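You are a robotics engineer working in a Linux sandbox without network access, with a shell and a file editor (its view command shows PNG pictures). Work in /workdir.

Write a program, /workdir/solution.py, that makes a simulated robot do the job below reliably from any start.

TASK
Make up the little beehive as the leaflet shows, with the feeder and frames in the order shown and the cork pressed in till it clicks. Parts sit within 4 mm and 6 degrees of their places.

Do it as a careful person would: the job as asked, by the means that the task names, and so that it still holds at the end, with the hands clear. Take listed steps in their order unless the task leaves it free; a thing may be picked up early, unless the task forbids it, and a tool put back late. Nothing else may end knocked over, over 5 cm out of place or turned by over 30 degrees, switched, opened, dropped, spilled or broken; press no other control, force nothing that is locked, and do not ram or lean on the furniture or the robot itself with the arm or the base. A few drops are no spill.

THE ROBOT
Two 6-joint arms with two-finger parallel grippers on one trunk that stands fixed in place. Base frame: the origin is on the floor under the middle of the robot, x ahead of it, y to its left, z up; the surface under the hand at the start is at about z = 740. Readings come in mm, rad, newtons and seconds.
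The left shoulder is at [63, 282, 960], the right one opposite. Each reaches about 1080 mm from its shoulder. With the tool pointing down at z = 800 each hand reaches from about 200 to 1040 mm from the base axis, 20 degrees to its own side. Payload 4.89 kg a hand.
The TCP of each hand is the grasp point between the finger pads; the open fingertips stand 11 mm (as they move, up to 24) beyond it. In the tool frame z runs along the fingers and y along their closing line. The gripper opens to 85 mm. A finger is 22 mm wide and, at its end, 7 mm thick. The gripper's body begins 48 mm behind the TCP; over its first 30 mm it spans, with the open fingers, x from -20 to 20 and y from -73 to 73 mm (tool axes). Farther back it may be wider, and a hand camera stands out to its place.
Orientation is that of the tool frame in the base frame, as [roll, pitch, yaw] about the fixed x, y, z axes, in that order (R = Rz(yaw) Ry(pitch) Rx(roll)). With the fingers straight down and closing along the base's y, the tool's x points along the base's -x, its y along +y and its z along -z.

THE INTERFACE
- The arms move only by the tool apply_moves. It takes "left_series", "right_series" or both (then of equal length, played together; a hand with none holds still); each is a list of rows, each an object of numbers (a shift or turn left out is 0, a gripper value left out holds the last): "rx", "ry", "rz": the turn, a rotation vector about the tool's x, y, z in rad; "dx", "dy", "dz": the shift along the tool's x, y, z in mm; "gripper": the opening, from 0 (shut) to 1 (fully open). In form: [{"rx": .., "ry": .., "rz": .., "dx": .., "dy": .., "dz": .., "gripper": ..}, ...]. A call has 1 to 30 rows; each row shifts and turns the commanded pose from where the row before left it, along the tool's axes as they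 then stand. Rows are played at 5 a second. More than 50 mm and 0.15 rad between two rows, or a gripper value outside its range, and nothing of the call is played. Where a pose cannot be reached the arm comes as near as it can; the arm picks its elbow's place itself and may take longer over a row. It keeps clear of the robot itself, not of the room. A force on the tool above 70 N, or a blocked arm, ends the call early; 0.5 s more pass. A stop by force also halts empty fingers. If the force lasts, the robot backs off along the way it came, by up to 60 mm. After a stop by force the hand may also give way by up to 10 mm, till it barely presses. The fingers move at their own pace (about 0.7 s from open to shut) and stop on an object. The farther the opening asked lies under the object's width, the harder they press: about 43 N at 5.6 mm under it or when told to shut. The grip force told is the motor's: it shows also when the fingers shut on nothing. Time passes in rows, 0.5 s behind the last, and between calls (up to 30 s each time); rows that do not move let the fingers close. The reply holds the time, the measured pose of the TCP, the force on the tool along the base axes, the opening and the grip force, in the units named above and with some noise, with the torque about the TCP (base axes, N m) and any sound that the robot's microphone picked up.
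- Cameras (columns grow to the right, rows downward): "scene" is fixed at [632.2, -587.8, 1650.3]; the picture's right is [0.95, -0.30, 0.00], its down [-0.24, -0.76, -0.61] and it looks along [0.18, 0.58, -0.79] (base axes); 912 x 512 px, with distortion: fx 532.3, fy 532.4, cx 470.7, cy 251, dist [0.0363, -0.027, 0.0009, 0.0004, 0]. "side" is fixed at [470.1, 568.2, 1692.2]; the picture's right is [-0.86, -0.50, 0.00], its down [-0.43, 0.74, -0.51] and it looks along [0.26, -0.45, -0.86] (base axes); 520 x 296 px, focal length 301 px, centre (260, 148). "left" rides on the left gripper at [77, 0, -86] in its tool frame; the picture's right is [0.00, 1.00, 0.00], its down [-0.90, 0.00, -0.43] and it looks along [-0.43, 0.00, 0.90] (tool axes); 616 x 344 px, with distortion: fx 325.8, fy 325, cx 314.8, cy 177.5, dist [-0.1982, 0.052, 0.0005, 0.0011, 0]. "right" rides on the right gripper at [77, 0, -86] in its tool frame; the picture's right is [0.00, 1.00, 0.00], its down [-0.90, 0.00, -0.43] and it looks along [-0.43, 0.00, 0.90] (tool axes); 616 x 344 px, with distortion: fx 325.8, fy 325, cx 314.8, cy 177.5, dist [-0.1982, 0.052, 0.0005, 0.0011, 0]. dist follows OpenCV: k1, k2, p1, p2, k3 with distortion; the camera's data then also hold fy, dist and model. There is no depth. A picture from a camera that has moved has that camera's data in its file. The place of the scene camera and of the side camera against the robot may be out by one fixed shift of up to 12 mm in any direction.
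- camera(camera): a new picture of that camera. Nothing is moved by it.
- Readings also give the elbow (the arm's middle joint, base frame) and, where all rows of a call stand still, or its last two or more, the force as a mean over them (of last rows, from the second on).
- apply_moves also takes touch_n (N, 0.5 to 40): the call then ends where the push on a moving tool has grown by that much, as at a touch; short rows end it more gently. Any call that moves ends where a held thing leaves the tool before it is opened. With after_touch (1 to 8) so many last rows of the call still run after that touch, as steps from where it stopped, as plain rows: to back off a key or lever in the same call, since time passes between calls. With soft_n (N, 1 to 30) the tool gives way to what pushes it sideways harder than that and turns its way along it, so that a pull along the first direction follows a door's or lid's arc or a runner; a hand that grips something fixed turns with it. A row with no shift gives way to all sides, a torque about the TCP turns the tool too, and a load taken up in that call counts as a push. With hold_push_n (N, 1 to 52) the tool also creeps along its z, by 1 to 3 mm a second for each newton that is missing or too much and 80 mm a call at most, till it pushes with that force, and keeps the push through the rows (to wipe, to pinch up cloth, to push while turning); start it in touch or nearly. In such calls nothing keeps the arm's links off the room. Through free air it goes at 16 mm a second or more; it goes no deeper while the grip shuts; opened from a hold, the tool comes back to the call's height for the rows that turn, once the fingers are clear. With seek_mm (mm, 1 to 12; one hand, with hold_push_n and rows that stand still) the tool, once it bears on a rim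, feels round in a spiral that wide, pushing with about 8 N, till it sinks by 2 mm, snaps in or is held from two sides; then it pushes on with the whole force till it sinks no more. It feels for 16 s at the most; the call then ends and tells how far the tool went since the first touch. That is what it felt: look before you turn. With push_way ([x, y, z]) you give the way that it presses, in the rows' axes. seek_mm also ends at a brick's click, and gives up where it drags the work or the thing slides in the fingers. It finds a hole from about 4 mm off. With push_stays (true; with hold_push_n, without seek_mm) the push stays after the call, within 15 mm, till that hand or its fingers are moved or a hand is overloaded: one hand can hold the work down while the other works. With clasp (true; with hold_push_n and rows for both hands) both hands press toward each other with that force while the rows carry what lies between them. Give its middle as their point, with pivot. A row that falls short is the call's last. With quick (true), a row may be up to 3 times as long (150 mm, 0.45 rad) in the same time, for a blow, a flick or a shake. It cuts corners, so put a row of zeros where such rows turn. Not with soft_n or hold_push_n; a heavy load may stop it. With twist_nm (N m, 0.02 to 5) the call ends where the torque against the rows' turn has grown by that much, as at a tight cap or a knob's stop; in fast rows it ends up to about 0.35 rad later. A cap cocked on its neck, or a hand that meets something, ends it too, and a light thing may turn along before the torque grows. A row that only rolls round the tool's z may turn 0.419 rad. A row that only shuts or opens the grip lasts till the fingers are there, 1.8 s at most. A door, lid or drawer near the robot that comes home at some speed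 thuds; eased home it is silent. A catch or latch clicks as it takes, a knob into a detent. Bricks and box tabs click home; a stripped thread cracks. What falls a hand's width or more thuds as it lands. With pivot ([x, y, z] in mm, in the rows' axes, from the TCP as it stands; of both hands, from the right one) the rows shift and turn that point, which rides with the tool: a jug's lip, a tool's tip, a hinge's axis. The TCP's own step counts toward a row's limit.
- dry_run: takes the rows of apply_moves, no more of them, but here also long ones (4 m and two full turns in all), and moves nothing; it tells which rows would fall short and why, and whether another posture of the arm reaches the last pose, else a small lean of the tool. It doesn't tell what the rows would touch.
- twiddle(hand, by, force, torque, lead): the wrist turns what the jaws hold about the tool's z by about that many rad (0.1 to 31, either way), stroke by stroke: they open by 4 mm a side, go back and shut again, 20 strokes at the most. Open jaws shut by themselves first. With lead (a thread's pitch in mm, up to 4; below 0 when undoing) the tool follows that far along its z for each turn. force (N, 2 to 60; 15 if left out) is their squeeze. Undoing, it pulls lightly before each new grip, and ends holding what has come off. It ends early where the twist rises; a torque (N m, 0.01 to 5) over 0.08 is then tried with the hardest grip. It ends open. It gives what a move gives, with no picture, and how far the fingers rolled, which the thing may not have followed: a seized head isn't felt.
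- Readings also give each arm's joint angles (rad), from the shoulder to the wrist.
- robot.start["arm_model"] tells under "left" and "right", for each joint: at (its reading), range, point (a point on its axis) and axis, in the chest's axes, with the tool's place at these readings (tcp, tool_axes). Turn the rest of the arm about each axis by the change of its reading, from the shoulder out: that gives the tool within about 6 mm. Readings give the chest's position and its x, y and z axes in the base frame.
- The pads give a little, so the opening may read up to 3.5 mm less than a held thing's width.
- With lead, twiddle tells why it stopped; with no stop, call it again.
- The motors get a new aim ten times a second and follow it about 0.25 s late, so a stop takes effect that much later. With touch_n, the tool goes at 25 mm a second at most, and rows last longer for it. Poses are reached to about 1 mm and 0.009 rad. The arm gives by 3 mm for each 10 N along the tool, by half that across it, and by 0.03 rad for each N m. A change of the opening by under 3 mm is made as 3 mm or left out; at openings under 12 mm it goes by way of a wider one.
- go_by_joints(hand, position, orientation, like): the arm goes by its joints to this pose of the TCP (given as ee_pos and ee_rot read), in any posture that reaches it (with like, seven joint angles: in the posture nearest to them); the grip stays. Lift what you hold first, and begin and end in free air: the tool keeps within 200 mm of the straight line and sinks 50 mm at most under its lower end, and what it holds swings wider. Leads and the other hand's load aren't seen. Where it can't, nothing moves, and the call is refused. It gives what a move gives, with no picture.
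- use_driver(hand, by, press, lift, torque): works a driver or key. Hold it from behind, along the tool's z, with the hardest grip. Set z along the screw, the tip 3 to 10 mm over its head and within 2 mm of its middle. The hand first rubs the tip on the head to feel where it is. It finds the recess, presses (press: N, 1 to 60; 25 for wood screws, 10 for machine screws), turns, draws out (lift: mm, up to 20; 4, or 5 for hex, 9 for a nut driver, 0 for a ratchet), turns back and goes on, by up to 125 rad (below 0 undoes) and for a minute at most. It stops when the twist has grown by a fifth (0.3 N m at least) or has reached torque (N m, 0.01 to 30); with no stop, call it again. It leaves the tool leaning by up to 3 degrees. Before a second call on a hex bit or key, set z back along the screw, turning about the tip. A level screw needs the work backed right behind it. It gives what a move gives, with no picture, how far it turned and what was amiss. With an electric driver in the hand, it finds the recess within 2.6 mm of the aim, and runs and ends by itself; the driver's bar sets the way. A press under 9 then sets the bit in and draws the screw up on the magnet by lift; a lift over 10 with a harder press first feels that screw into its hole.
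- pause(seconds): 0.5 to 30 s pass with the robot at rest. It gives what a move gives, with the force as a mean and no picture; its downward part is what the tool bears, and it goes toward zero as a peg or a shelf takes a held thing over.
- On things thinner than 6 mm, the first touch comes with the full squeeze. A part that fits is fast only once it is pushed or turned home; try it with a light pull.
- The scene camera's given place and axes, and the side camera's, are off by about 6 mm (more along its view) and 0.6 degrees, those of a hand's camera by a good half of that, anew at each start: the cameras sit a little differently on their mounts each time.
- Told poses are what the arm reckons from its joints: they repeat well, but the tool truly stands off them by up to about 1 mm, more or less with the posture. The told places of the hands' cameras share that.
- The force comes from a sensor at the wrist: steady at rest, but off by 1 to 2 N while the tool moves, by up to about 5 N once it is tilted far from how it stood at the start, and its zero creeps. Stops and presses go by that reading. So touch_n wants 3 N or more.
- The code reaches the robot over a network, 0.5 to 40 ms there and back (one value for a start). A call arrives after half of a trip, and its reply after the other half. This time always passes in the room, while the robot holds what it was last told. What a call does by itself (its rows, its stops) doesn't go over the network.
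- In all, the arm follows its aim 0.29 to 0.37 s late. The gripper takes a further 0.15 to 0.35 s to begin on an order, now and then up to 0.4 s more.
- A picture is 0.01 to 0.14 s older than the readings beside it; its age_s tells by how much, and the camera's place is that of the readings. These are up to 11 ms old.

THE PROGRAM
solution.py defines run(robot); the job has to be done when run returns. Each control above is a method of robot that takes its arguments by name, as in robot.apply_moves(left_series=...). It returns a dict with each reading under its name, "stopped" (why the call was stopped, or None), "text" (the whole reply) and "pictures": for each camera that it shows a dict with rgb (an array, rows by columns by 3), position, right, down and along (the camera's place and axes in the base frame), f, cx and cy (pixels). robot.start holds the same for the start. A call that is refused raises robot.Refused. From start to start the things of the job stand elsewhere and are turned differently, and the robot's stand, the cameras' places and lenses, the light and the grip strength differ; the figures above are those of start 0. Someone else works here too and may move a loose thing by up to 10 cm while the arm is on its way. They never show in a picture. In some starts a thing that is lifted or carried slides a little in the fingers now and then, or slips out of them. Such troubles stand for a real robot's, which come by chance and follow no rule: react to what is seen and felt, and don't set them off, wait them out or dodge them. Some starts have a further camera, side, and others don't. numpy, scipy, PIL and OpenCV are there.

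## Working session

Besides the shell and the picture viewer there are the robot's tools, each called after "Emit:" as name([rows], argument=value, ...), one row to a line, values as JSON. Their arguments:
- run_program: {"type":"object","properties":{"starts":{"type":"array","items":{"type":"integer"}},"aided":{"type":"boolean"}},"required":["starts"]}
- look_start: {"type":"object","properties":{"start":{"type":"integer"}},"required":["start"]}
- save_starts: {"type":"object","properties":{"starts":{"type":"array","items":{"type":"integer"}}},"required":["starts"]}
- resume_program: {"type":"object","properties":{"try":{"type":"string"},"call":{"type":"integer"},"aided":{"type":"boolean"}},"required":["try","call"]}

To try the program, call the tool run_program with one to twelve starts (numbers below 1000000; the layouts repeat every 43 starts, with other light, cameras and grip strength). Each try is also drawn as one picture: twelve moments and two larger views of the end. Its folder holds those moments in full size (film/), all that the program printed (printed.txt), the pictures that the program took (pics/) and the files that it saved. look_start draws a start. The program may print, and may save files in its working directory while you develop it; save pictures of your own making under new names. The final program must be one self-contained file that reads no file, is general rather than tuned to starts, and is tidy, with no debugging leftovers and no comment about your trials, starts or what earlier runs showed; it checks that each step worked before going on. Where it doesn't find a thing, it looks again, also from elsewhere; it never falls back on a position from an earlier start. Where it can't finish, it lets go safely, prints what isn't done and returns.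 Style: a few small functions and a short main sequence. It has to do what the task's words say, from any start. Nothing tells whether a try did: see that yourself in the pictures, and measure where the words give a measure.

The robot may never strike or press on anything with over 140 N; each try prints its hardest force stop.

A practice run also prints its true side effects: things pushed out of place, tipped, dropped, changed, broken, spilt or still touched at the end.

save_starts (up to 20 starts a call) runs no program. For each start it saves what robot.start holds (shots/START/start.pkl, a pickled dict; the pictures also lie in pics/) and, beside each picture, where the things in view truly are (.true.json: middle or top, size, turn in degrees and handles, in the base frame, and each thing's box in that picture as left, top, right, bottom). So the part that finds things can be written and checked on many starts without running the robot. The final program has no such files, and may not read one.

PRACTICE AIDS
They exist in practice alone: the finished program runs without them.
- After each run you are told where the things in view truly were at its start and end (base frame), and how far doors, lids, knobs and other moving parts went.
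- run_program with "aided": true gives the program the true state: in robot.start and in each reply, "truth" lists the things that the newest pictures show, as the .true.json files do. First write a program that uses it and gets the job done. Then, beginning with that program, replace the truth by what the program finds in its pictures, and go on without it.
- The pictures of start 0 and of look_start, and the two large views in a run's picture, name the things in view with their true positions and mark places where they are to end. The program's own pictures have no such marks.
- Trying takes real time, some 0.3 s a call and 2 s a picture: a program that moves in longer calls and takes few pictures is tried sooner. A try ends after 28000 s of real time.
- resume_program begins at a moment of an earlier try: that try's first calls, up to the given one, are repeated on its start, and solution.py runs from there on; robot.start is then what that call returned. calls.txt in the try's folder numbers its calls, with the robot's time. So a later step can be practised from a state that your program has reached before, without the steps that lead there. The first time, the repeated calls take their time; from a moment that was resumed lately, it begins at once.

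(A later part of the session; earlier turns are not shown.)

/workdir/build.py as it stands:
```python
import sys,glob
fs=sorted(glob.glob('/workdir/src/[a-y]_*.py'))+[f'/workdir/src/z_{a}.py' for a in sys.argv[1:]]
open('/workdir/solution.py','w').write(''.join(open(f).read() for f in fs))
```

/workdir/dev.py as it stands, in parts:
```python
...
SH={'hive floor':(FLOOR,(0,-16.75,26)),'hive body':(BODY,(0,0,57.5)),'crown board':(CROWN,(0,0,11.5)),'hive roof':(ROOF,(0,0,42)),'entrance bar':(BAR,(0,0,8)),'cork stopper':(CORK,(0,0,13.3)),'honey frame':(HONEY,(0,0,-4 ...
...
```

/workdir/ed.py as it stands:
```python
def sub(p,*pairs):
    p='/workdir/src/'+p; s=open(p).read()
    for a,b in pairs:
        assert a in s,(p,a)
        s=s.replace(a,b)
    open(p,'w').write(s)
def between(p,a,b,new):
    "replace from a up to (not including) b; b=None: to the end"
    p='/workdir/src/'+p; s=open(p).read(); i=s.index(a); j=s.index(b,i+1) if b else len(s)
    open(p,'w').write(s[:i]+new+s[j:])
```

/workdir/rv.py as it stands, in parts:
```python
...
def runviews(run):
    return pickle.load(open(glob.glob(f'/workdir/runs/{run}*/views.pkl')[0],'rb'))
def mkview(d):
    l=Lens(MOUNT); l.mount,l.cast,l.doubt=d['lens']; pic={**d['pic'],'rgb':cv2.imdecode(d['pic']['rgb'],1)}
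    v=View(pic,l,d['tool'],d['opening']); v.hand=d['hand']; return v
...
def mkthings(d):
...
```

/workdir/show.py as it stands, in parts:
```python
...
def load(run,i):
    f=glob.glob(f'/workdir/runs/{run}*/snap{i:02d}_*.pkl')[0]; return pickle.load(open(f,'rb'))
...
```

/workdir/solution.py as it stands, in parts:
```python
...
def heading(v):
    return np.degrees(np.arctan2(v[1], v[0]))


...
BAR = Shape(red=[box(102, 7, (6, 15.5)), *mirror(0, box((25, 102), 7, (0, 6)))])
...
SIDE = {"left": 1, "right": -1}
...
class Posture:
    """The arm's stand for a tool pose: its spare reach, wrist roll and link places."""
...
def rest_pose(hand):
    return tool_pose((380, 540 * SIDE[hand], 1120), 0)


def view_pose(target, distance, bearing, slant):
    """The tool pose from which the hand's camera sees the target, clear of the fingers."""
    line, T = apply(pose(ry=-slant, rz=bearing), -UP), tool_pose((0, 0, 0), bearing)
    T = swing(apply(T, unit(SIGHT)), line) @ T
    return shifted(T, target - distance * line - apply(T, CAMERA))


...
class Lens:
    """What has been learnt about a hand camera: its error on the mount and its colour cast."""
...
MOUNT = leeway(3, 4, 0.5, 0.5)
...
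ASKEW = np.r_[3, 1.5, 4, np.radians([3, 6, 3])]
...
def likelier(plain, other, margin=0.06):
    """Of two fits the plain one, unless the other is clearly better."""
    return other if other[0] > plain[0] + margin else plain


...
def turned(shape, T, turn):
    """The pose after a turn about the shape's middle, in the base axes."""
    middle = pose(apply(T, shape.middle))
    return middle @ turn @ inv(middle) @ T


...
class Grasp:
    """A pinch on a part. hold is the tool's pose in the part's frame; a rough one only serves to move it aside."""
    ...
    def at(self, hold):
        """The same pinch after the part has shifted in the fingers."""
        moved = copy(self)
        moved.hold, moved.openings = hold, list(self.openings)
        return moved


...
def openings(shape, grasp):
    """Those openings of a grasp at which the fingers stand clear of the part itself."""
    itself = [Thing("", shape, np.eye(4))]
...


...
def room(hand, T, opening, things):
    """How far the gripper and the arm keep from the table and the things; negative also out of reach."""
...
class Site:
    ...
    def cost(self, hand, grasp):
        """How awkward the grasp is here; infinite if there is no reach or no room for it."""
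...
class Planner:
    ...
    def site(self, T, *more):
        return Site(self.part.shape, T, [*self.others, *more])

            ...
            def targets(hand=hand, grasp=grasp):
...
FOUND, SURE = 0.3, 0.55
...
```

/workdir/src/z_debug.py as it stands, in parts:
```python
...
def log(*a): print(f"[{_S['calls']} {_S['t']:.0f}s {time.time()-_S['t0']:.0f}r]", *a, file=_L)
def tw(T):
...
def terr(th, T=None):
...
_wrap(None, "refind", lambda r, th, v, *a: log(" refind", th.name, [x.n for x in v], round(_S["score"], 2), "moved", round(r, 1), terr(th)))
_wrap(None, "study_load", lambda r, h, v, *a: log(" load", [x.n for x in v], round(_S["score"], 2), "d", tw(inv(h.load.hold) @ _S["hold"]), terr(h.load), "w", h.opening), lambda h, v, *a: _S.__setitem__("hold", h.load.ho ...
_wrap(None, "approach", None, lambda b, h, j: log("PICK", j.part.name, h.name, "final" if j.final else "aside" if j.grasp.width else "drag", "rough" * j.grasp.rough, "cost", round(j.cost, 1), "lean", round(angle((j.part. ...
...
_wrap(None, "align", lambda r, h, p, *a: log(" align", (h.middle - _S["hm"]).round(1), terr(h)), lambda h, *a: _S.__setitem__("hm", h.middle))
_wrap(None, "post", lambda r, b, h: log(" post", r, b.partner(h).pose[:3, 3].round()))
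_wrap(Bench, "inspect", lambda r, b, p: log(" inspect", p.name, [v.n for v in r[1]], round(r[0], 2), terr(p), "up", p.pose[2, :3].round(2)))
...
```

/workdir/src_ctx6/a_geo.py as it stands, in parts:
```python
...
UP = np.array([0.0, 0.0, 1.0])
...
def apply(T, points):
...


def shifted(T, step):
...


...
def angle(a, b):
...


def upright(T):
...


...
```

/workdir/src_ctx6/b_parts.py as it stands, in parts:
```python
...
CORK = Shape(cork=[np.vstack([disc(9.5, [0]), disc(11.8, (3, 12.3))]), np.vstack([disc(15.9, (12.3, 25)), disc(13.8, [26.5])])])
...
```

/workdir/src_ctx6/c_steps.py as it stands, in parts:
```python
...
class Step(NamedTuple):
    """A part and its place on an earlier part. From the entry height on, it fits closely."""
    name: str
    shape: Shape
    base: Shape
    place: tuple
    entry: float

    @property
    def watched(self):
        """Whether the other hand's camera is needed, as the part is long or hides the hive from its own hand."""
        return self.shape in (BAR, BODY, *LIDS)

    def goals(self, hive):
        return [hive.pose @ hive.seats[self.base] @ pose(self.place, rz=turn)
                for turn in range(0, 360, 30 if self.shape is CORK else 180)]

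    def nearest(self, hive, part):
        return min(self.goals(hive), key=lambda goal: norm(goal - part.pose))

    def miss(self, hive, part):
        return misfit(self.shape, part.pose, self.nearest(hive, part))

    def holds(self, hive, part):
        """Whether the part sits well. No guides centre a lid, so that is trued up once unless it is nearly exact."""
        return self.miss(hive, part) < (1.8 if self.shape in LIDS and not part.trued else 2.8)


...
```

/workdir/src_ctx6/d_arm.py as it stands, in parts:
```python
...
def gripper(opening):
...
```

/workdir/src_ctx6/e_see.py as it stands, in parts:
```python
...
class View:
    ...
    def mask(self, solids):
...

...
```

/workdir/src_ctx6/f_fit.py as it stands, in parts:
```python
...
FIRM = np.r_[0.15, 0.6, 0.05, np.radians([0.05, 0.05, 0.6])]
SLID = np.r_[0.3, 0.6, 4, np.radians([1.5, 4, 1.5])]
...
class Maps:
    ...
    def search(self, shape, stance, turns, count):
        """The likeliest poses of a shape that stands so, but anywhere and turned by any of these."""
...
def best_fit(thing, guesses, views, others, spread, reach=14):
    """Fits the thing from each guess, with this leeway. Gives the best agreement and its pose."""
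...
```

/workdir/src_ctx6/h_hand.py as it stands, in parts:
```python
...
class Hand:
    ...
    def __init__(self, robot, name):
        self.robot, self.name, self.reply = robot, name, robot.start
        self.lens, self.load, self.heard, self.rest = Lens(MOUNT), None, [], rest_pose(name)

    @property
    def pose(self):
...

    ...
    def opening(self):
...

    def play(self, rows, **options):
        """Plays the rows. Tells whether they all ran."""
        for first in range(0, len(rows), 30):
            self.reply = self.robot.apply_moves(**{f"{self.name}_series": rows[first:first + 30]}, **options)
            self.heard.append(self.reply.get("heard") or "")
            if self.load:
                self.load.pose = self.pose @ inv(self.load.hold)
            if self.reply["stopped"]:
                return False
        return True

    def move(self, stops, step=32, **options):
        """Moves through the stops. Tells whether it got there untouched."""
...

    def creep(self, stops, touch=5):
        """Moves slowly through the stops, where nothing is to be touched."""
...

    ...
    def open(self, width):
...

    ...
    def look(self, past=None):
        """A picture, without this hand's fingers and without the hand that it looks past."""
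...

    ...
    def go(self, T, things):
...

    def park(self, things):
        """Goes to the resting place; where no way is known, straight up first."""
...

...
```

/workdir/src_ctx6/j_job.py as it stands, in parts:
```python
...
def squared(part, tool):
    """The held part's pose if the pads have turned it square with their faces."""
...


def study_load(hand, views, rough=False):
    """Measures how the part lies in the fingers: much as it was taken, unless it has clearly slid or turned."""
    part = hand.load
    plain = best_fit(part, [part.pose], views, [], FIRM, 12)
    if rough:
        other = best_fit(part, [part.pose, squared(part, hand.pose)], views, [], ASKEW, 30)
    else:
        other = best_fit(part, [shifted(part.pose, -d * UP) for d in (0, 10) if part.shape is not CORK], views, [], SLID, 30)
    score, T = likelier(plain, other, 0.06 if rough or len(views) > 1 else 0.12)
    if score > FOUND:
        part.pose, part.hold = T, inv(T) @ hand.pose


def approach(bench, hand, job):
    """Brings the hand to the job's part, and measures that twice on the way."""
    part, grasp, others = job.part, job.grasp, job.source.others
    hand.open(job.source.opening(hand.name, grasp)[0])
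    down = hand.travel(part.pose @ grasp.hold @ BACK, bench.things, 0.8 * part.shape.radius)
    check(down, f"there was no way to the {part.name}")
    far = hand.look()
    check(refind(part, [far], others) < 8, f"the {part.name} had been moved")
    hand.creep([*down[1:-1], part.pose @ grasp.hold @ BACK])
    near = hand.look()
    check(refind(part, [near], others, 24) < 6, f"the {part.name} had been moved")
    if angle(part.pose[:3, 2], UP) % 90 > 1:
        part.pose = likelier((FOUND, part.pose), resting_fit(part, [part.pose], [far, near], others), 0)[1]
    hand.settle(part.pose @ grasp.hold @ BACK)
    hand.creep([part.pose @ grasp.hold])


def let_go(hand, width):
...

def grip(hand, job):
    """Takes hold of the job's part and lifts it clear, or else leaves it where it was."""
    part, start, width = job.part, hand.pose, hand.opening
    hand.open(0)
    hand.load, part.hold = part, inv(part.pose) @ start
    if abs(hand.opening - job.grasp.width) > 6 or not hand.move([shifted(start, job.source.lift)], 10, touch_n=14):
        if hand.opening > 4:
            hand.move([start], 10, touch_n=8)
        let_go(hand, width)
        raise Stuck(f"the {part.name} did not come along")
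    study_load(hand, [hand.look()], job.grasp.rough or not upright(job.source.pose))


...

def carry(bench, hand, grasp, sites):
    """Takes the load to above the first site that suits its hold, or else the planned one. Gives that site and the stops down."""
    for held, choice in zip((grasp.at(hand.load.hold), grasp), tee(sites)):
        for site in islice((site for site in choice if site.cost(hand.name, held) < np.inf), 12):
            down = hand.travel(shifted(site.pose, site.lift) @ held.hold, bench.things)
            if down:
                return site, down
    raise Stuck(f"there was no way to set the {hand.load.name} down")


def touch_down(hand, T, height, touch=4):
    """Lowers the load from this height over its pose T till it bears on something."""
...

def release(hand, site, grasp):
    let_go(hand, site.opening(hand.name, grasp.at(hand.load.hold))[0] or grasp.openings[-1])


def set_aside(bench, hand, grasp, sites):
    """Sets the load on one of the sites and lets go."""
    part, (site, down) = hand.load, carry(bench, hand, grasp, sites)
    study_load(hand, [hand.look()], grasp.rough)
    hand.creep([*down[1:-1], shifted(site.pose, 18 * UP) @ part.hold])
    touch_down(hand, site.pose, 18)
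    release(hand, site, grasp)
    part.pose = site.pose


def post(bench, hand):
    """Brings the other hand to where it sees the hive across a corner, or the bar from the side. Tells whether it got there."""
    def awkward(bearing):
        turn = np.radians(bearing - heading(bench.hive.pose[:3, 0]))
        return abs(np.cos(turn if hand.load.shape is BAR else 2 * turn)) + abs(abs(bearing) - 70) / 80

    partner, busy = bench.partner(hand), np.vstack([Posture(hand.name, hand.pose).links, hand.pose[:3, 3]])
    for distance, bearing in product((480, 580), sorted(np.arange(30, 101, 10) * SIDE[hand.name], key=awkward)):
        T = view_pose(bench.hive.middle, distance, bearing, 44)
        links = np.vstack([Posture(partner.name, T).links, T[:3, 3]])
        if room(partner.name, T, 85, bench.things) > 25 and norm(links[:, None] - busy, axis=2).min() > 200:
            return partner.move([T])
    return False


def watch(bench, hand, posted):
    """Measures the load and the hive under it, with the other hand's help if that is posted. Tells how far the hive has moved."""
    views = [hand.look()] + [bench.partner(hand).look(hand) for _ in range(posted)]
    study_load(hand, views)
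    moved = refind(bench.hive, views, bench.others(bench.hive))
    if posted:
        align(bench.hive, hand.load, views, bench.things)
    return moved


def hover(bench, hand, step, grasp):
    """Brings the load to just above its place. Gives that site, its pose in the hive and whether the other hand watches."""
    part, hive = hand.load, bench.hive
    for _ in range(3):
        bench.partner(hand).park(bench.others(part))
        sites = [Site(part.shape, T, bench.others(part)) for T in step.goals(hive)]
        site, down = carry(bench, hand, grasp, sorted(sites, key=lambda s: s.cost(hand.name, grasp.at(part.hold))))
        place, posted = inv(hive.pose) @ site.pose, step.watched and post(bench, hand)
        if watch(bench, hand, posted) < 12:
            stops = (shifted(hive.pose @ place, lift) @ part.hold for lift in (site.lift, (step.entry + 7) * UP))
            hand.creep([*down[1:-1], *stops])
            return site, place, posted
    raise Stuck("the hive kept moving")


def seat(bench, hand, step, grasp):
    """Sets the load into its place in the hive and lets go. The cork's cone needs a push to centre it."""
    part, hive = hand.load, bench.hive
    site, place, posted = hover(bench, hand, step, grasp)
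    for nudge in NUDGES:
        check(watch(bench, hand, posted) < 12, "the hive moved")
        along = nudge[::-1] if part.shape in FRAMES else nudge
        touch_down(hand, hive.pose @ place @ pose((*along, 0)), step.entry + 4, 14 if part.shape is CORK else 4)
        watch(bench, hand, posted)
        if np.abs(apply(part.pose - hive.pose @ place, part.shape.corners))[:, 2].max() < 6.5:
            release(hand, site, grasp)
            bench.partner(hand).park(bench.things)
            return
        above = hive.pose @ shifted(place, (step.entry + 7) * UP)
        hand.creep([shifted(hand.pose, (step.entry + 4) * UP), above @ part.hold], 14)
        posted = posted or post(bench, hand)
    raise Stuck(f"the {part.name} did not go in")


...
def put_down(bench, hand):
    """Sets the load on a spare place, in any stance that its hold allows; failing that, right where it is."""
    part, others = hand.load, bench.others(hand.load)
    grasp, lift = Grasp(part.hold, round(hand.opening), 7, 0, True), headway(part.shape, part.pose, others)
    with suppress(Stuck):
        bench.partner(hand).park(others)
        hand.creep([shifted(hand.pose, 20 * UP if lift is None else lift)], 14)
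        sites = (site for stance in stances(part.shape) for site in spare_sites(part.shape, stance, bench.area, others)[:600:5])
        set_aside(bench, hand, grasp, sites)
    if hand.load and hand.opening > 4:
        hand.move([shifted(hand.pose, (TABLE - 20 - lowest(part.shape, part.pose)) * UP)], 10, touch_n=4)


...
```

```bash
cd /workdir && cat > t36.py <<'E'
# in-hand fits with the scene as occluder: plain vs slid, errors against truth (z of middle, tilt)
from rv import *
import re
N={'entrance bar':'entrance bar','body':'hive body','feeder':'frame feeder','brood frame':'brood frame','honey frame':'honey frame','crown board':'crown board','cork':'cork stopper','roof':'hive roof'}
for run in sys.argv[1:]:
    D=runviews(run); L=open(f'runs/{run}/log.txt').read()
    for m in re.finditer(r' load \[(\d+)(?:, (\d+))?\]',L):
        ns=[int(x) for x in m.groups() if x]; d=D[ns[0]]; th=mkthings(d); V=[mkview(D[n]) for n in ns]
        p=[t for t in th if t.hold is not None][0]; p.pose=d['tool']@inv(p.hold); others=[t for t in th if t is not p]
        if p.shape is CORK or not upright(p.pose): continue
        if len(V)>1: V[1].mask(apply(d['tool'],s) for s in gripper(round(d['opening'])).solids['black'])
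        ts=[t for t in (D[ns[-1]]['truth'] or []) if t['name']==N[p.name]]
        if not ts: continue
        c=SH[N[p.name]][1]; t=min(ts,key=lambda t:norm(apply(p.pose,c)-t['centre']))
        e=lambda T:('%s t%.1f'%((apply(T,c)-t['centre']).round(1),angle(T[:3,2],UP))) if T is not None else None
        a=best_fit(p,[p.pose],V,others,FIRM,12); b=best_fit(p,[shifted(p.pose,-k*UP) for k in (0,10)],V,others,SLID,30)
        ea,eb=[norm(apply(T,c)-t['centre']) if T is not None else 99 for T in (a[1],b[1])]
        print(run[-2:],ns,p.name[:6],'%.2f %+.2f'%(a[0],b[0]-a[0]),'ea %.1f eb %.1f'%(ea,eb),e(a[1]),e(b[1]),t['tilt'],flush=True)
E
(python t36.py 020_start53 020_start65 017_start43 017_start70 > o1.txt &) ; python t36.py 020_start79 020_start87 017_start81 017_start91 > o2.txt; sleep 20; cat o1.txt o2.txt | wc -l; cat o1.txt o2.txt | python -c "
import sys,re
for l in sys.stdin:
    m=re.search(r'([+-]\d\.\d\d) ea (\S+) eb (\S+)',l); d,a,b=map(float,m.groups())
    if d>0.035 or a>2.6: print(l.rstrip()[:120])
"
```

```text
347
53 [15, 16] entran 0.81 +0.05 ea 2.0 eb 3.0 [1.6 0.9 0.7] t0.1 [1.4 1.4 2.2] t1.4 0
53 [17, 18] entran 0.83 +0.04 ea 2.2 eb 3.1 [1.7 1.2 0.6] t0.1 [1.5 1.3 2.3] t0.9 0
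53 [43] feeder 0.69 +0.08 ea 2.0 eb 2.0 [ 1.9 -0.4  0.5] t0.1 [ 1.3 -0.8  1.3] t0.8 0
53 [44] feeder 0.65 +0.09 ea 1.7 eb 1.7 [ 1.6 -0.1  0.4] t0.4 [ 0.6 -0.8  1.4] t1.2 1
53 [45] feeder 0.75 +0.09 ea 2.1 eb 2.1 [ 1.8 -0.8  0.5] t0.3 [ 1.2 -0.2  1.8] t0.7 0
53 [46] feeder 0.78 +0.11 ea 1.9 eb 2.3 [ 1.7 -0.5 -0.3] t0.3 [ 1.3 -1.2  1.4] t1.0 0
53 [51] brood  0.70 +0.04 ea 1.4 eb 0.5 [ 1.3 -0.4  0. ] t0.0 [ 0.2 -0.3  0.3] t0.9 0
53 [52] brood  0.77 +0.06 ea 1.4 eb 1.7 [ 1.4 -0.3 -0.3] t0.2 [ 1.5 -0.5  0.7] t0.4 0
53 [54] brood  0.71 +0.13 ea 2.2 eb 2.0 [ 2.  -0.4 -0.7] t0.1 [ 1.6 -0.4  1.1] t0.7 0
53 [59] brood  0.73 +0.04 ea 1.8 eb 2.4 [ 1.6 -0.6  0.6] t0.2 [ 2.1 -0.6  0.9] t0.3 0
53 [61] brood  0.78 +0.05 ea 1.4 eb 1.7 [ 1.3 -0.7  0.1] t0.4 [ 1.2 -0.8  0.9] t0.4 1
53 [62] brood  0.78 +0.07 ea 1.0 eb 1.5 [ 0.7 -0.7  0. ] t0.2 [ 0.9 -0.6  0.9] t0.7 0
53 [68] honey  0.74 +0.05 ea 2.1 eb 2.4 [ 2.1 -0.   0.1] t0.2 [ 1.6 -0.   1.8] t0.1 0
53 [69] honey  0.76 +0.04 ea 1.7 eb 1.3 [ 1.5 -0.7  0.1] t0.0 [ 0.8 -0.6  0.7] t0.7 0
53 [70] honey  0.76 +0.13 ea 1.7 eb 2.7 [ 1.6 -0.5  0.4] t0.0 [1.3 0.2 2.3] t1.0 0
53 [75] honey  0.76 +0.06 ea 1.3 eb 2.0 [1.2 0.  0.5] t0.1 [1.3 0.  1.6] t0.2 0
53 [76] honey  0.78 +0.04 ea 1.6 eb 2.1 [1.5 0.  0.3] t0.3 [ 1.6 -0.1  1.4] t0.2 0
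53 [77] honey  0.79 +0.07 ea 1.5 eb 1.8 [ 1.2 -0.9 -0.1] t0.2 [ 1.  -1.1  0.9] t0.5 0
53 [78] honey  0.78 +0.12 ea 1.0 eb 1.9 [ 0.9 -0.2 -0.4] t0.2 [ 1.1 -1.   1.2] t0.7 0
53 [84, 85] crown  0.78 +0.04 ea 1.8 eb 1.5 [1.5 1.  0. ] t0.4 [1.  0.6 0.8] t0.7 0
53 [104, 105] roof 0.80 +0.08 ea 1.2 eb 1.1 [ 1.2 -0.1 -0.4] t0.1 [ 0.8 -0.7  0.2] t0.3 0
65 [26, 27] body 0.79 +0.06 ea 0.9 eb 0.5 [0.  0.4 0.8] t0.3 [ 0.3  0.4 -0.2] t0.5 1
65 [28, 29] body 0.82 +0.08 ea 0.5 eb 1.4 [ 0.  -0.5  0. ] t0.2 [ 0.4  0.1 -1.3] t0.4 0
65 [36] feeder 0.62 +0.14 ea 1.1 eb 7.5 [-0.7  0.5 -0.7] t0.2 [-2.5  0.1  7.1] t2.3 0
65 [37] feeder 0.88 +0.02 ea 11.9 eb 10.7 [11.4  0.7  3. ] t0.3 [10.6  0.4  1.6] t1.3 15
65 [81] feeder 0.71 +0.03 ea 2.7 eb 1.5 [ 0.3  2.7 -0. ] t0.5 [-0.4  1.4  0. ] t0.5 2
65 [89] feeder 0.82 +0.06 ea 6.2 eb 2.3 [-0.1 -1.7  6. ] t0.0 [-0.3  0.4  2.2] t2.8 2
65 [90] feeder 0.75 +0.10 ea 6.0 eb 2.1 [ 0.1 -0.8  5.9] t0.5 [-0.1  1.3  1.7] t2.3 1
65 [91, 92] feeder 0.76 +0.13 ea 6.2 eb 2.9 [-2.1 -2.   5.5] t0.5 [-2.8 -0.4  0.8] t3.6 2
65 [104] brood  0.78 +0.04 ea 0.6 eb 1.9 [-0.5 -0.1 -0.3] t0.1 [-1.9 -0.3  0.1] t1.6 0
65 [106] brood  0.78 +0.04 ea 0.6 eb 0.5 [ 0.1 -0.6 -0.1] t0.2 [0.1 0.4 0.3] t0.8 0
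65 [111] brood  0.70 +0.04 ea 0.2 eb 0.3 [ 0.1 -0.1 -0.2] t0.1 [-0.1 -0.3 -0. ] t0.5 0
65 [114] brood  0.80 +0.04 ea 0.7 eb 1.7 [ 0.  -0.6 -0.3] t0.2 [-0.  -1.4  0.9] t1.2 0
65 [119] honey  0.74 +0.06 ea 0.9 eb 1.5 [0.4 0.8 0.2] t0.1 [-0.1  1.1  1. ] t0.8 1
65 [121] honey  0.84 +0.04 ea 1.1 eb 1.7 [-0.9  0.4  0.3] t0.2 [-1.   0.1  1.3] t0.2 1
65 [122] honey  0.78 +0.06 ea 0.9 eb 1.1 [-0.9  0.  -0.3] t0.1 [-0.3 -1.  -0.2] t1.2 1
65 [128] honey  0.75 +0.08 ea 3.4 eb 2.1 [ 0.1 -0.7  3.3] t0.2 [ 0.  -0.   2.1] t1.1 1
65 [129] honey  0.86 +0.02 ea 3.3 eb 2.2 [ 0.1 -0.5  3.2] t0.3 [0.1 0.7 2.1] t1.6 1
65 [130] honey  0.85 +0.04 ea 2.6 eb 1.4 [0.1 0.5 2.6] t0.3 [-0.   0.7  1.2] t0.4 0
43 [14] entran 0.58 +0.12 ea 3.9 eb 8.0 [-3.2 -0.4  2.2] t0.7 [-5.   0.4  6.3] t2.3 16
43 [15] entran 0.73 +0.04 ea 7.4 eb 10.9 [-0.3  0.   7.4] t0.1 [  0.5  -2.8 -10.5] t9.8 13
43 [21] entran 0.75 +0.04 ea 2.0 eb 6.0 [-0.8 -1.8 -0.4] t0.1 [-0.4 -2.2 -5.6] t1.1 0
43 [40, 41] body 0.70 +0.14 ea 3.1 eb 0.8 [-1.4 -0.   2.8] t0.4 [-0.8  0.1  0.1] t0.2 1
43 [50] feeder 0.69 +0.04 ea 0.4 eb 0.6 [ 0.3 -0.1 -0.2] t0.0 [ 0.  -0.6  0. ] t0.6 0
43 [51] feeder 0.70 +0.05 ea 3.5 eb 2.2 [ 1.6 -1.4  2.8] t0.2 [-0.6 -2.   0.7] t2.4 2
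43 [52] feeder 0.82 +0.03 ea 2.9 eb 0.9 [ 1.4 -0.5  2.5] t0.3 [-0.3 -0.4  0.8] t2.2 2
43 [53] feeder 0.85 +0.01 ea 3.1 eb 1.4 [ 0.8 -0.9  2.9] t0.5 [ 0.  -0.9  1. ] t0.3 1
43 [58] brood  0.75 +0.05 ea 1.4 eb 1.8 [-0.2 -1.4  0.2] t0.2 [ 0.2 -1.6  0.8] t0.6 0
43 [61] brood  0.78 +0.04 ea 0.9 eb 0.9 [-0.1 -0.9 -0.3] t0.4 [-0.3 -0.6  0.5] t0.6 0
43 [69] brood  0.80 +0.04 ea 1.7 eb 1.5 [ 0.4 -1.5 -0.6] t0.3 [-0.  -1.5  0.5] t0.4 0
43 [90] crown  0.82 +0.04 ea 0.2 eb 0.5 [ 0.1  0.  -0.1] t0.2 [ 0.1 -0.1 -0.5] t0.4 1
43 [129, 130] roof 0.61 +0.27 ea 9.0 eb 0.7 [-1.9  0.6  8.8] t0.4 [-0.3 -0.4 -0.5] t0.3 0
70 [14] entran 0.74 +0.04 ea 1.7 eb 5.2 [ 0.6  1.6 -0. ] t0.0 [ 1.1  0.9 -5. ] t2.2 0
70 [15, 16] entran 0.75 +0.06 ea 1.8 eb 8.0 [ 0.8  1.6 -0.1] t0.4 [ 1.1  0.5 -8. ] t4.4 0
70 [17, 18] entran 0.80 +0.01 ea 8.3 eb 10.2 [ 1.1  1.3 -8.1] t0.1 [  1.6   1.  -10. ] t1.4 4
70 [19, 20] entran 0.82 -0.82 ea 6.9 eb 99.0 [ 1.2  0.8 -6.8] t0.1 None 3
70 [26, 27] entran 0.80 +0.05 ea 0.7 eb 2.3 [-0.5 -0.2  0.4] t0.4 [ 0.2 -0.  -2.2] t0.7 2
70 [28, 29] entran 0.77 +0.07 ea 1.4 eb 1.7 [-0.9  0.1  1.1] t0.2 [-0.4  0.3 -1.6] t0.4 1
70 [36] entran 0.84 +0.05 ea 3.3 eb 1.2 [-0.9 -0.4  3.1] t0.0 [-1.  -0.4  0.5] t2.2 0
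70 [37, 38] entran 0.75 +0.10 ea 3.0 eb 1.5 [-2.   0.   2.2] t0.1 [-1.   0.2 -1. ] t1.2 0
70 [41, 42] entran 0.69 +0.14 ea 1.7 eb 1.7 [ 0.5 -0.6 -1.5] t0.5 [-0.  -0.  -1.7] t4.7 4
70 [45, 46] entran 0.80 +0.05 ea 1.7 eb 0.7 [ 0.1 -0.2 -1.7] t0.5 [ 0.   0.  -0.7] t0.8 3
70 [54, 55] body 0.75 +0.04 ea 0.8 eb 1.1 [-0.1 -0.   0.8] t0.3 [ 0.1  1.  -0.5] t0.5 0
70 [56, 57] body 0.75 +0.04 ea 1.0 eb 2.9 [0.9 0.6 0.1] t0.4 [ 1.6  1.7 -1.7] t0.7 0
70 [62] feeder 0.67 +0.10 ea 1.9 eb 1.8 [ 1.6  0.9 -0.5] t0.1 [1.6 0.9 0.1] t1.0 0
70 [98] brood  0.71 +0.05 ea 1.1 eb 0.8 [-0.5  0.9  0.4] t0.6 [ 0.3  0.7 -0.1] t1.2 0
70 [107] brood  0.78 +0.05 ea 1.4 eb 1.0 [-0.5  1.1 -0.8] t0.1 [-0.9  0.6 -0. ] t0.7 0
70 [108] brood  0.76 +0.08 ea 1.6 eb 0.6 [-0.3  0.5 -1.5] t0.1 [-0.3  0.4  0.4] t0.1 0
70 [116] honey  0.76 +0.09 ea 0.9 eb 1.2 [ 0.   0.8 -0.4] t0.2 [0.3 0.7 0.9] t0.6 0
70 [122] honey  0.61 +0.22 ea 5.7 eb 2.2 [1.8 0.9 5.4] t0.0 [-1.3  1.5  0.7] t4.0 4
70 [124] honey  0.85 +0.04 ea 2.5 eb 3.2 [-1.8  1.4  1. ] t0.3 [-2.2  1.7  1.8] t0.5 0
70 [130, 131] crown  0.64 +0.15 ea 0.5 eb 1.0 [-0.2  0.1 -0.5] t0.1 [-0.8  0.5 -0.3] t1.6 0
70 [187] roof 0.91 +0.04 ea 0.3 eb 0.5 [-0.2 -0.2 -0. ] t0.0 [-0.2 -0.4  0.3] t0.1 0
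70 [188, 189] roof 0.69 +0.12 ea 0.8 eb 1.0 [0.5 0.7 0.1] t0.1 [ 0.4  0.9 -0.4] t0.6 0
70 [192, 193] roof 0.79 +0.04 ea 1.7 eb 1.9 [ 0.5  1.1 -1.2] t0.3 [ 0.5  1.5 -1. ] t0.4 0
79 [14] entran 0.72 +0.11 ea 1.4 eb 4.0 [0.1 1.4 0.2] t0.0 [-0.2  1.  -3.8] t0.1 0
79 [25] body 0.82 +0.05 ea 1.8 eb 1.7 [0.1 1.3 1.2] t0.5 [0.3 1.5 0.7] t0.3 1
79 [37] feeder 0.74 -0.00 ea 3.6 eb 2.9 [-3.5 -0.7 -0.7] t0.2 [-2.9 -0.2 -0.4] t0.8 1
79 [43] feeder 0.73 +0.12 ea 0.6 eb 2.8 [-0.2  0.6 -0.1] t0.1 [1.3 0.7 2.3] t1.6 0
79 [44] feeder 0.78 +0.04 ea 5.2 eb 2.1 [ 2.2 -0.1  4.7] t0.3 [0.5 0.5 2. ] t2.5 3
79 [45] feeder 0.80 +0.06 ea 4.8 eb 1.5 [2.1 0.1 4.3] t0.4 [ 0.3 -0.3  1.5] t2.4 3
79 [46] feeder 0.82 +0.09 ea 5.1 eb 2.3 [ 2.1 -0.1  4.6] t0.3 [ 0.6 -0.   2.2] t2.0 3
79 [47, 48] feeder 0.66 +0.22 ea 5.3 eb 0.4 [2.8 0.6 4.4] t0.4 [ 0.4 -0.1  0.2] t3.5 3
79 [59] brood  0.69 -0.01 ea 4.4 eb 3.8 [2.  0.8 3.8] t0.0 [-2.8  0.4 -2.5] t6.0 2
79 [60] brood  0.76 +0.05 ea 4.1 eb 1.9 [1.9 1.2 3.5] t0.2 [0.9 1.  1.3] t1.2 2
79 [61] brood  0.74 -0.00 ea 3.9 eb 1.7 [2.1 1.1 3.1] t0.2 [0.4 1.5 0.6] t2.3 2
79 [62] brood  0.79 +0.05 ea 3.0 eb 1.6 [0.4 1.3 2.6] t0.6 [0.4 1.1 1.1] t0.5 0
79 [67] brood  0.62 +0.05 ea 1.6 eb 6.9 [0.9 1.3 0.3] t0.0 [-4.2  5.2 -1.5] t7.6 0
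79 [78] honey  0.80 +0.08 ea 1.3 eb 1.4 [ 0.6  1.1 -0.4] t0.4 [0.5 1.2 0.5] t0.3 0
79 [79, 80] honey  0.80 +0.03 ea 5.2 eb 1.7 [3.3 1.  3.9] t0.3 [1.  0.9 1.1] t3.0 4
79 [81, 82] honey  0.83 +0.06 ea 5.6 eb 3.0 [4.  1.  3.8] t0.2 [1.7 2.1 1.2] t3.0 3
79 [83, 84] honey  0.82 +0.01 ea 4.9 eb 1.3 [ 3.4 -1.3  3.3] t0.2 [ 0.6 -1.  -0.4] t3.9 4
79 [85, 86] honey  0.87 +0.02 ea 4.6 eb 2.4 [ 2.8 -1.7  3.3] t0.2 [ 1.2 -1.2  1.6] t1.8 4
79 [87, 88] honey  0.78 +0.03 ea 5.1 eb 6.4 [ 2.6 -1.8  4. ] t0.2 [ 3.8 -0.   5.1] t2.7 4
79 [89, 90] honey  0.81 -0.00 ea 4.5 eb 7.3 [ 3.  -1.2  3.1] t0.5 [ 4.8 -1.1  5.4] t2.1 5
79 [91, 92] honey  0.76 +0.02 ea 7.9 eb 5.1 [ 4.1 -5.2  4.3] t0.6 [ 0.4 -5.  -0.3] t4.4 7
79 [93, 94] honey  0.79 +0.03 ea 9.5 eb 6.5 [ 5.  -4.3  6.9] t0.4 [ 3.4 -3.2  4.4] t2.3 9
79 [95, 96] honey  0.77 +0.02 ea 9.8 eb 6.2 [ 4.8 -4.7  7.1] t0.8 [ 2.9 -3.6  4.1] t2.4 8
79 [97, 98] honey  0.77 +0.06 ea 8.0 eb 5.8 [ 3.1 -4.4  5.9] t0.2 [ 3.  -3.3  3.8] t1.7 8
79 [99, 100] honey  0.79 +0.04 ea 10.4 eb 7.2 [ 4.4 -6.7  6.6] t0.3 [ 2.5 -6.5  1.8] t2.7 9
79 [101, 102] honey  0.80 +0.08 ea 9.8 eb 6.1 [ 2.8 -6.5  6.8] t0.3 [ 0.2 -6.1  0.5] t3.9 8
79 [103] honey  0.89 -0.01 ea 6.2 eb 7.8 [-5.6 -1.3  2.3] t0.4 [-5.4 -2.9  4.7] t2.7 8
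79 [134] honey  0.80 +0.06 ea 0.5 eb 1.0 [ 0.1  0.5 -0.1] t0.2 [0.1 0.4 0.9] t0.4 0
79 [135, 136] honey  0.75 +0.12 ea 6.0 eb 1.8 [4.  1.5 4.2] t0.1 [1.1 1.4 0.1] t3.5 3
79 [143] crown  0.74 +0.06 ea 0.6 eb 0.2 [-0.2 -0.1  0.6] t0.2 [-0.1  0.1  0.1] t0.1 0
79 [144, 145] crown  0.53 +0.32 ea 5.4 eb 0.7 [0.6 1.1 5.2] t0.4 [-0.1  0.7 -0. ] t0.3 0
87 [45] body 0.83 +0.06 ea 1.5 eb 1.3 [0.2 1.3 0.7] t0.3 [-0.1  1.2 -0.3] t0.4 1
87 [46, 47] body 0.83 +0.05 ea 0.8 eb 1.4 [-0.6  0.3  0.3] t0.6 [-0.2  1.4 -0.1] t0.9 1
87 [48, 49] body 0.83 +0.04 ea 0.5 eb 0.9 [ 0.1 -0.3  0.3] t0.1 [ 0.2  0.8 -0.4] t0.6 0
87 [56] feeder 0.86 +0.05 ea 2.1 eb 1.5 [ 0.   1.9 -1. ] t0.1 [ 0.2  1.5 -0. ] t0.5 0
87 [57] feeder 0.70 +0.12 ea 0.2 eb 4.6 [ 0.1 -0.1 -0.2] t0.1 [ 2.  -2.3  3.5] t3.2 1
87 [58] feeder 0.68 +0.14 ea 1.0 eb 2.9 [ 0.2  0.4 -0.8] t0.1 [ 1.6 -1.4  2. ] t2.3 1
87 [59] feeder 0.80 +0.04 ea 3.0 eb 1.0 [2.  0.1 2.2] t0.6 [0.4 0.6 0.7] t1.7 1
87 [83] honey  0.82 +0.04 ea 1.3 eb 1.6 [1.1 0.4 0.6] t0.1 [0.6 0.5 1.4] t0.4 0
87 [96] crown  0.73 +0.08 ea 0.2 eb 1.0 [-0.1 -0.1 -0.1] t0.0 [ 0.2  0.5 -0.8] t0.1 0
87 [97, 98] crown  0.58 +0.27 ea 4.2 eb 1.0 [-2.3  0.9  3.4] t0.3 [ 0.3  0.2 -0.9] t0.4 0
87 [116] roof 0.80 +0.14 ea 1.3 eb 0.9 [ 0.1 -0.1 -1.3] t0.1 [ 0.1  0.3 -0.9] t0.6 1
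81 [41] entran 0.74 +0.07 ea 1.2 eb 6.4 [-0.3 -0.8  0.9] t0.0 [-0.7 -0.  -6.4] t2.0 0
81 [44, 45] entran 0.83 +0.04 ea 0.7 eb 0.5 [ 0.7 -0.1  0.2] t0.3 [-0.4  0.3  0.1] t0.3 0
81 [52, 53] entran 0.79 +0.07 ea 1.2 eb 1.3 [0.2 0.5 1.1] t0.2 [-0.2  1.   0.8] t1.2 1
81 [79] feeder 0.65 +0.08 ea 1.7 eb 1.9 [-0.9  0.9 -1.1] t0.5 [-1.2  1.4 -0.4] t0.6 3
81 [86] feeder 0.83 +0.06 ea 0.5 eb 2.2 [-0.4  0.2 -0.2] t0.2 [-0.7 -0.1  2.1] t0.5 0
81 [87] feeder 0.80 +0.10 ea 1.5 eb 1.5 [-0.9 -0.1 -1.2] t0.2 [-1.  -0.2  1.1] t0.2 0
81 [88] feeder 0.76 +0.10 ea 0.8 eb 2.4 [-0.4  0.7 -0.1] t0.2 [0.2 0.8 2.2] t0.7 0
81 [96] brood  0.81 +0.04 ea 0.8 eb 1.6 [-0.4  0.5 -0.5] t0.3 [-0.3  1.6  0.3] t0.9 0
81 [112] honey  0.80 +0.06 ea 0.8 eb 1.7 [-0.8 -0.2 -0.2] t0.2 [-1.4 -0.2  0.9] t0.7 0
81 [117] honey  0.68 +0.09 ea 0.9 eb 4.4 [-0.8  0.3  0.3] t0.3 [2.  1.  3.8] t2.7 1
81 [119] honey  0.81 +0.04 ea 0.8 eb 1.4 [-0.5  0.6  0.3] t0.1 [0.2 0.7 1.3] t0.7 0
81 [120] honey  0.73 +0.11 ea 0.5 eb 2.0 [ 0.3  0.3 -0.2] t0.3 [1.1 1.1 1.3] t1.1 0
81 [125] crown  0.70 +0.09 ea 1.0 eb 1.0 [-0.9  0.4  0.2] t0.0 [-0.7  0.7 -0.1] t0.2 0
81 [126, 127] crown  0.84 +0.05 ea 0.7 eb 1.3 [-0.4 -0.2 -0.5] t0.1 [-0.6  0.1 -1.1] t0.1 0
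81 [144] roof 0.87 +0.05 ea 2.8 eb 2.6 [-1.   2.6 -0. ] t0.2 [-1.   2.4 -0.4] t0.3 0
81 [145, 146] roof 0.74 +0.05 ea 2.2 eb 1.5 [-2.   0.4  0.7] t0.1 [-1.4 -0.5 -0.1] t0.7 1
91 [44] feeder 0.57 +0.02 ea 10.5 eb 7.3 [ 1.3 10.4  0.4] t0.7 [0.5 7.3 0.1] t1.4 2
91 [50] feeder 0.74 +0.07 ea 1.0 eb 4.3 [ 0.2 -0.9 -0.5] t0.0 [ 1.3 -2.7  3.1] t2.7 1
91 [51] feeder 0.76 +0.05 ea 0.8 eb 1.9 [-0.1 -0.5 -0.6] t0.1 [ 0.1 -1.3  1.3] t1.3 0
91 [52] feeder 0.73 +0.12 ea 0.9 eb 2.0 [ 0.3 -0.5 -0.6] t0.1 [0.5 1.1 1.6] t2.1 0
91 [68] brood  0.74 +0.06 ea 0.9 eb 2.8 [ 0.6 -0.7  0.3] t0.2 [ 1.6 -0.1  2.3] t1.9 0
91 [76] honey  0.78 +0.04 ea 0.5 eb 2.1 [-0.   0.2  0.4] t0.2 [ 0.2 -0.2  2.1] t0.8 0
91 [77] honey  0.76 +0.09 ea 0.3 eb 1.4 [-0.  -0.3 -0.1] t0.2 [-0.5 -0.8  1. ] t0.9 0
91 [84] honey  0.68 +0.15 ea 1.1 eb 1.8 [-1.   0.5 -0.1] t0.1 [ 0.1 -0.1  1.8] t1.0 0
91 [90] crown  0.75 +0.04 ea 0.5 eb 0.5 [-0.2  0.2  0.4] t0.2 [-0.2  0.4  0.3] t0.4 0
91 [134, 135] roof 0.79 +0.05 ea 0.7 eb 0.3 [ 0.1  0.1 -0.7] t0.3 [-0.   0.3  0.2] t0.2 0
```

```bash
cd /workdir && cat ed.py && cat > /tmp/e.py <<'E'
import sys; sys.path.insert(0,'/workdir')
from ed import *
between('src/j_job.py','def study_load(','def approach(','''def study_load(bench, hand, posted=False):
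    """Measures how the load lies in the fingers: as before, unless it has clearly slid or turned. Gives the views.

    The hand's own camera tells little of a slide along the fingers; the other hand's, if that is posted, does.
    """
    part, others = hand.load, bench.others(hand.load)
    views = [hand.look()] + [bench.partner(hand).look(hand) for _ in range(posted)]
    if hand.grasp.rough:
        other = best_fit(part, [part.pose, hand.pose @ inv(hand.grasp.hold), squared(part, hand.pose)], views, others, ASKEW, 30)
    else:
        other = best_fit(part, [shifted(part.pose, -d * UP) for d in (0, 10) if part.shape is not CORK], views, others, SLID, 30)
    score, T = likelier(best_fit(part, [part.pose], views, others, FIRM, 12), other, 0.06 if posted or hand.grasp.rough else 0.18)
    if score > FOUND:
        part.pose, part.hold = T, inv(T) @ hand.pose
    return views


''')
between('src/j_job.py','def post(','def watch(','')
sub('src/j_job.py',
('def study_load(','''def post(bench, hand, below):
    """Brings the other hand to where it sees the load and the point below it. Tells whether it got there.

    The bar is best seen from the side, and all else across a corner.
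    """
    def awkward(bearing):
        turn = np.radians(bearing - heading(hand.load.pose[:3, 0]))
        return abs(np.cos(turn if hand.load.shape is BAR else 2 * turn)) + abs(abs(bearing) - 70) / 80

    partner, busy = bench.partner(hand), np.vstack([Posture(hand.name, hand.pose).links, hand.pose[:3, 3]])
    for distance, bearing in product((480, 580), sorted(np.arange(30, 101, 10) * SIDE[hand.name], key=awkward)):
        T = view_pose((hand.load.middle + below) / 2, distance, bearing, 44)
        links = np.vstack([Posture(partner.name, T).links, T[:3, 3]])
        if room(partner.name, T, 85, bench.things) > 25 and norm(links[:, None] - busy, axis=2).min() > 200:
            partner.open(85)
            return partner.move([T])
    return False


def study_load('''),
('def grip(hand, job):','def grip(bench, hand, job):'),
('''    hand.load, part.hold = part, inv(part.pose) @ start
''','''    hand.load, hand.grasp, part.hold = part, copy(job.grasp), inv(part.pose) @ start
    hand.grasp.rough |= not upright(part.pose)
'''),
('''    study_load(hand, [hand.look()], job.grasp.rough or not upright(job.source.pose))
''','''    study_load(bench, hand)
'''),
('def carry(bench, hand, grasp, sites):','def carry(bench, hand, sites):'),
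('zip((grasp.at(hand.load.hold), grasp), tee(sites))','zip((hand.held, hand.grasp), tee(sites))'),
('''def release(hand, site, grasp):
    let_go(hand, site.opening(hand.name, grasp.at(hand.load.hold))[0] or grasp.openings[-1])
''','''def release(bench, hand, site):
    hand.load.pose = site.pose
    let_go(hand, site.opening(hand.name, hand.held)[0] or hand.grasp.openings[-1])
    bench.partner(hand).park(bench.things)
'''),
('''def set_aside(bench, hand, grasp, sites):
    """Sets the load on one of the sites and lets go."""
    part, (site, down) = hand.load, carry(bench, hand, grasp, sites)
    study_load(hand, [hand.look()], grasp.rough)
    hand.creep([*down[1:-1], shifted(site.pose, 18 * UP) @ part.hold])
    touch_down(hand, site.pose, 18)
    release(hand, site, grasp)
    part.pose = site.pose
''','''def set_aside(bench, hand, sites):
    """Sets the load on one of the sites and lets go."""
    part, (site, down) = hand.load, carry(bench, hand, sites)
    study_load(bench, hand, hand.grasp.rough and post(bench, hand, apply(site.pose, part.shape.middle)))
    hand.creep([*down[1:-1], shifted(site.pose, 18 * UP) @ part.hold])
    touch_down(hand, site.pose, 18)
    release(bench, hand, site)
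'''),
('''    views = [hand.look()] + [bench.partner(hand).look(hand) for _ in range(posted)]
    study_load(hand, views)
    moved =''','''    views = study_load(bench, hand, posted)
    moved ='''),
('def hover(bench, hand, step, grasp):','def hover(bench, hand, step):'),
('carry(bench, hand, grasp, sorted(sites, key=lambda s: s.cost(hand.name, grasp.at(part.hold))))','carry(bench, hand, sorted(sites, key=lambda site: site.cost(hand.name, hand.held)))'),
('step.watched and post(bench, hand)','part.shape is not CORK and post(bench, hand, hive.middle)'),
('def seat(bench, hand, step, grasp):','def seat(bench, hand, step):'),
('hover(bench, hand, step, grasp)','hover(bench, hand, step)'),
('''            release(hand, site, grasp)
            bench.partner(hand).park(bench.things)
            return
''','''            release(bench, hand, site)
            return
'''),
('posted = posted or post(bench, hand)','posted = posted or post(bench, hand, hive.middle)'),
('''    grasp, lift = Grasp(part.hold''','''    hand.grasp, lift = Grasp(part.hold'''),
('set_aside(bench, hand, grasp, sites)','set_aside(bench, hand, sites)'),
('''        grip(hand, job)
        set_aside(bench, hand, job.grasp, [site])''','''        grip(bench, hand, job)
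        set_aside(bench, hand, [site])'''),
('''        grip(hand, job)
        seat(bench, hand, step, job.grasp) if job.final else set_aside(bench, hand, job.grasp, job.targets())''','''        grip(bench, hand, job)
        seat(bench, hand, step) if job.final else set_aside(bench, hand, job.targets())'''),
)
sub('src/j_job.py',('''    hand.load.pose = site.pose
    let_go(hand, site.opening''','''    let_go(hand, site.opening'''),('''    release(bench, hand, site)


def watch''','''    release(bench, hand, site)
    part.pose = site.pose


def watch'''))
between('src/c_steps.py','    @property\n    def watched','    def goals','')
sub('src/h_hand.py',('''        self.lens, self.load, self.heard, self.rest = Lens(MOUNT), None, [], rest_pose(name)
''','''        self.lens, self.heard, self.rest = Lens(MOUNT), [], rest_pose(name)
        self.load = self.grasp = None
'''),('''    def play(self''','''    @property
    def held(self):
        """The grasp as the load now lies in it."""
        return self.grasp.at(self.load.hold)

    def play(self'''))
sub('src/z_debug.py',('''lambda r, h, v, *a: log(" load", [x.n for x in v], round(_S["score"], 2), "d", tw(inv(h.load.hold) @ _S["hold"]), terr(h.load), "w", h.opening), lambda h, v, *a: _S''','''lambda r, b, h, *a: log(" load", [x.n for x in r], round(_S["score"], 2), "d", tw(inv(h.load.hold) @ _S["hold"]), terr(h.load), "w", h.opening), lambda b, h, *a: _S'''),
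('lambda r, b, h: log(" post"','lambda r, b, h, *a: log(" post"'))
E
python /tmp/e.py && python build.py debug && python -m pyflakes solution.py 2>&1 | head; sed -n 1,135p src/j_job.py | grep -n "grasp" | head -30
```

```text
def sub(p,*pairs):
    p='/workdir/src/'+p; s=open(p).read()
    for a,b in pairs:
        assert a in s,(p,a)
        s=s.replace(a,b)
    open(p,'w').write(s)
def between(p,a,b,new):
    "replace from a up to (not including) b; b=None: to the end"
    p='/workdir/src/'+p; s=open(p).read(); i=s.index(a); j=s.index(b,i+1) if b else len(s)
    open(p,'w').write(s[:i]+new+s[j:])
30:    part, grasp, others = job.part, job.grasp, job.source.others
31:    hand.open(job.source.opening(hand.name, grasp)[0])
32:    down = hand.travel(part.pose @ grasp.hold @ BACK, bench.things, 0.8 * part.shape.radius)
36:    hand.creep([*down[1:-1], part.pose @ grasp.hold @ BACK])
41:    hand.settle(part.pose @ grasp.hold @ BACK)
42:    hand.creep([part.pose @ grasp.hold])
56:    if abs(hand.opening - job.grasp.width) > 6 or not hand.move([shifted(start, job.source.lift)], 10, touch_n=14):
61:    study_load(hand, [hand.look()], job.grasp.rough or not upright(job.source.pose))
73:def carry(bench, hand, grasp, sites):
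75:    for held, choice in zip((grasp.at(hand.load.hold), grasp), tee(sites)):
91:def release(hand, site, grasp):
92:    let_go(hand, site.opening(hand.name, grasp.at(hand.load.hold))[0] or grasp.openings[-1])
95:def set_aside(bench, hand, grasp, sites):
97:    part, (site, down) = hand.load, carry(bench, hand, grasp, sites)
98:    study_load(hand, [hand.look()], grasp.rough)
101:    release(hand, site, grasp)
130:def hover(bench, hand, step, grasp):Traceback (most recent call last):
  File "/tmp/e.py", line 3, in <module>
    between('src/j_job.py','def study_load(','def approach(','''def study_load(bench, hand, posted=False):
    ~~~~~~~^^^^^^^^^^^^^^^^^^^^^^^^^^^^^^^^^^^^^^^^^^^^^^^^^^^^^^^^^^^^^^^^^^^^^^^^^^^^^^^^^^^^^^^^^^^^^^^
        """Measures how the load lies in the fingers: as before, unless it has clearly slid or turned. Gives the views.
        ^^^^^^^^^^^^^^^^^^^^^^^^^^^^^^^^^^^^^^^^^^^^^^^^^^^^^^^^^^^^^^^^^^^^^^^^^^^^^^^^^^^^^^^^^^^^^^^^^^^^^^^^^^^^^^^
    ...<14 lines>...
    
    
    ''')
    ^^^^
  File "/workdir/ed.py", line 9, in between
    p='/workdir/src/'+p; s=open(p).read(); i=s.index(a); j=s.index(b,i+1) if b else len(s)
                           ~~~~^^^
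FileNotFoundError: [Errno 2] No such file or directory: '/workdir/src/src/j_job.py'
```

```bash
cd /workdir && sed -i "s#'src/#'#g" /tmp/e.py && python /tmp/e.py && python build.py debug && python -c "import ast;ast.parse(open('solution.py').read())" && diff <(cat src_ctx6/j_job.py) src/j_job.py | grep -c . ; grep -n "watched" src/*.py; grep -n "def post" -A3 src/j_job.py | head
```

```text
154
15:def post(bench, hand, below):
16-    """Brings the other hand to where it sees the load and the point below it. Tells whether it got there.
17-
18-    The bar is best seen from the side, and all else across a corner.
```

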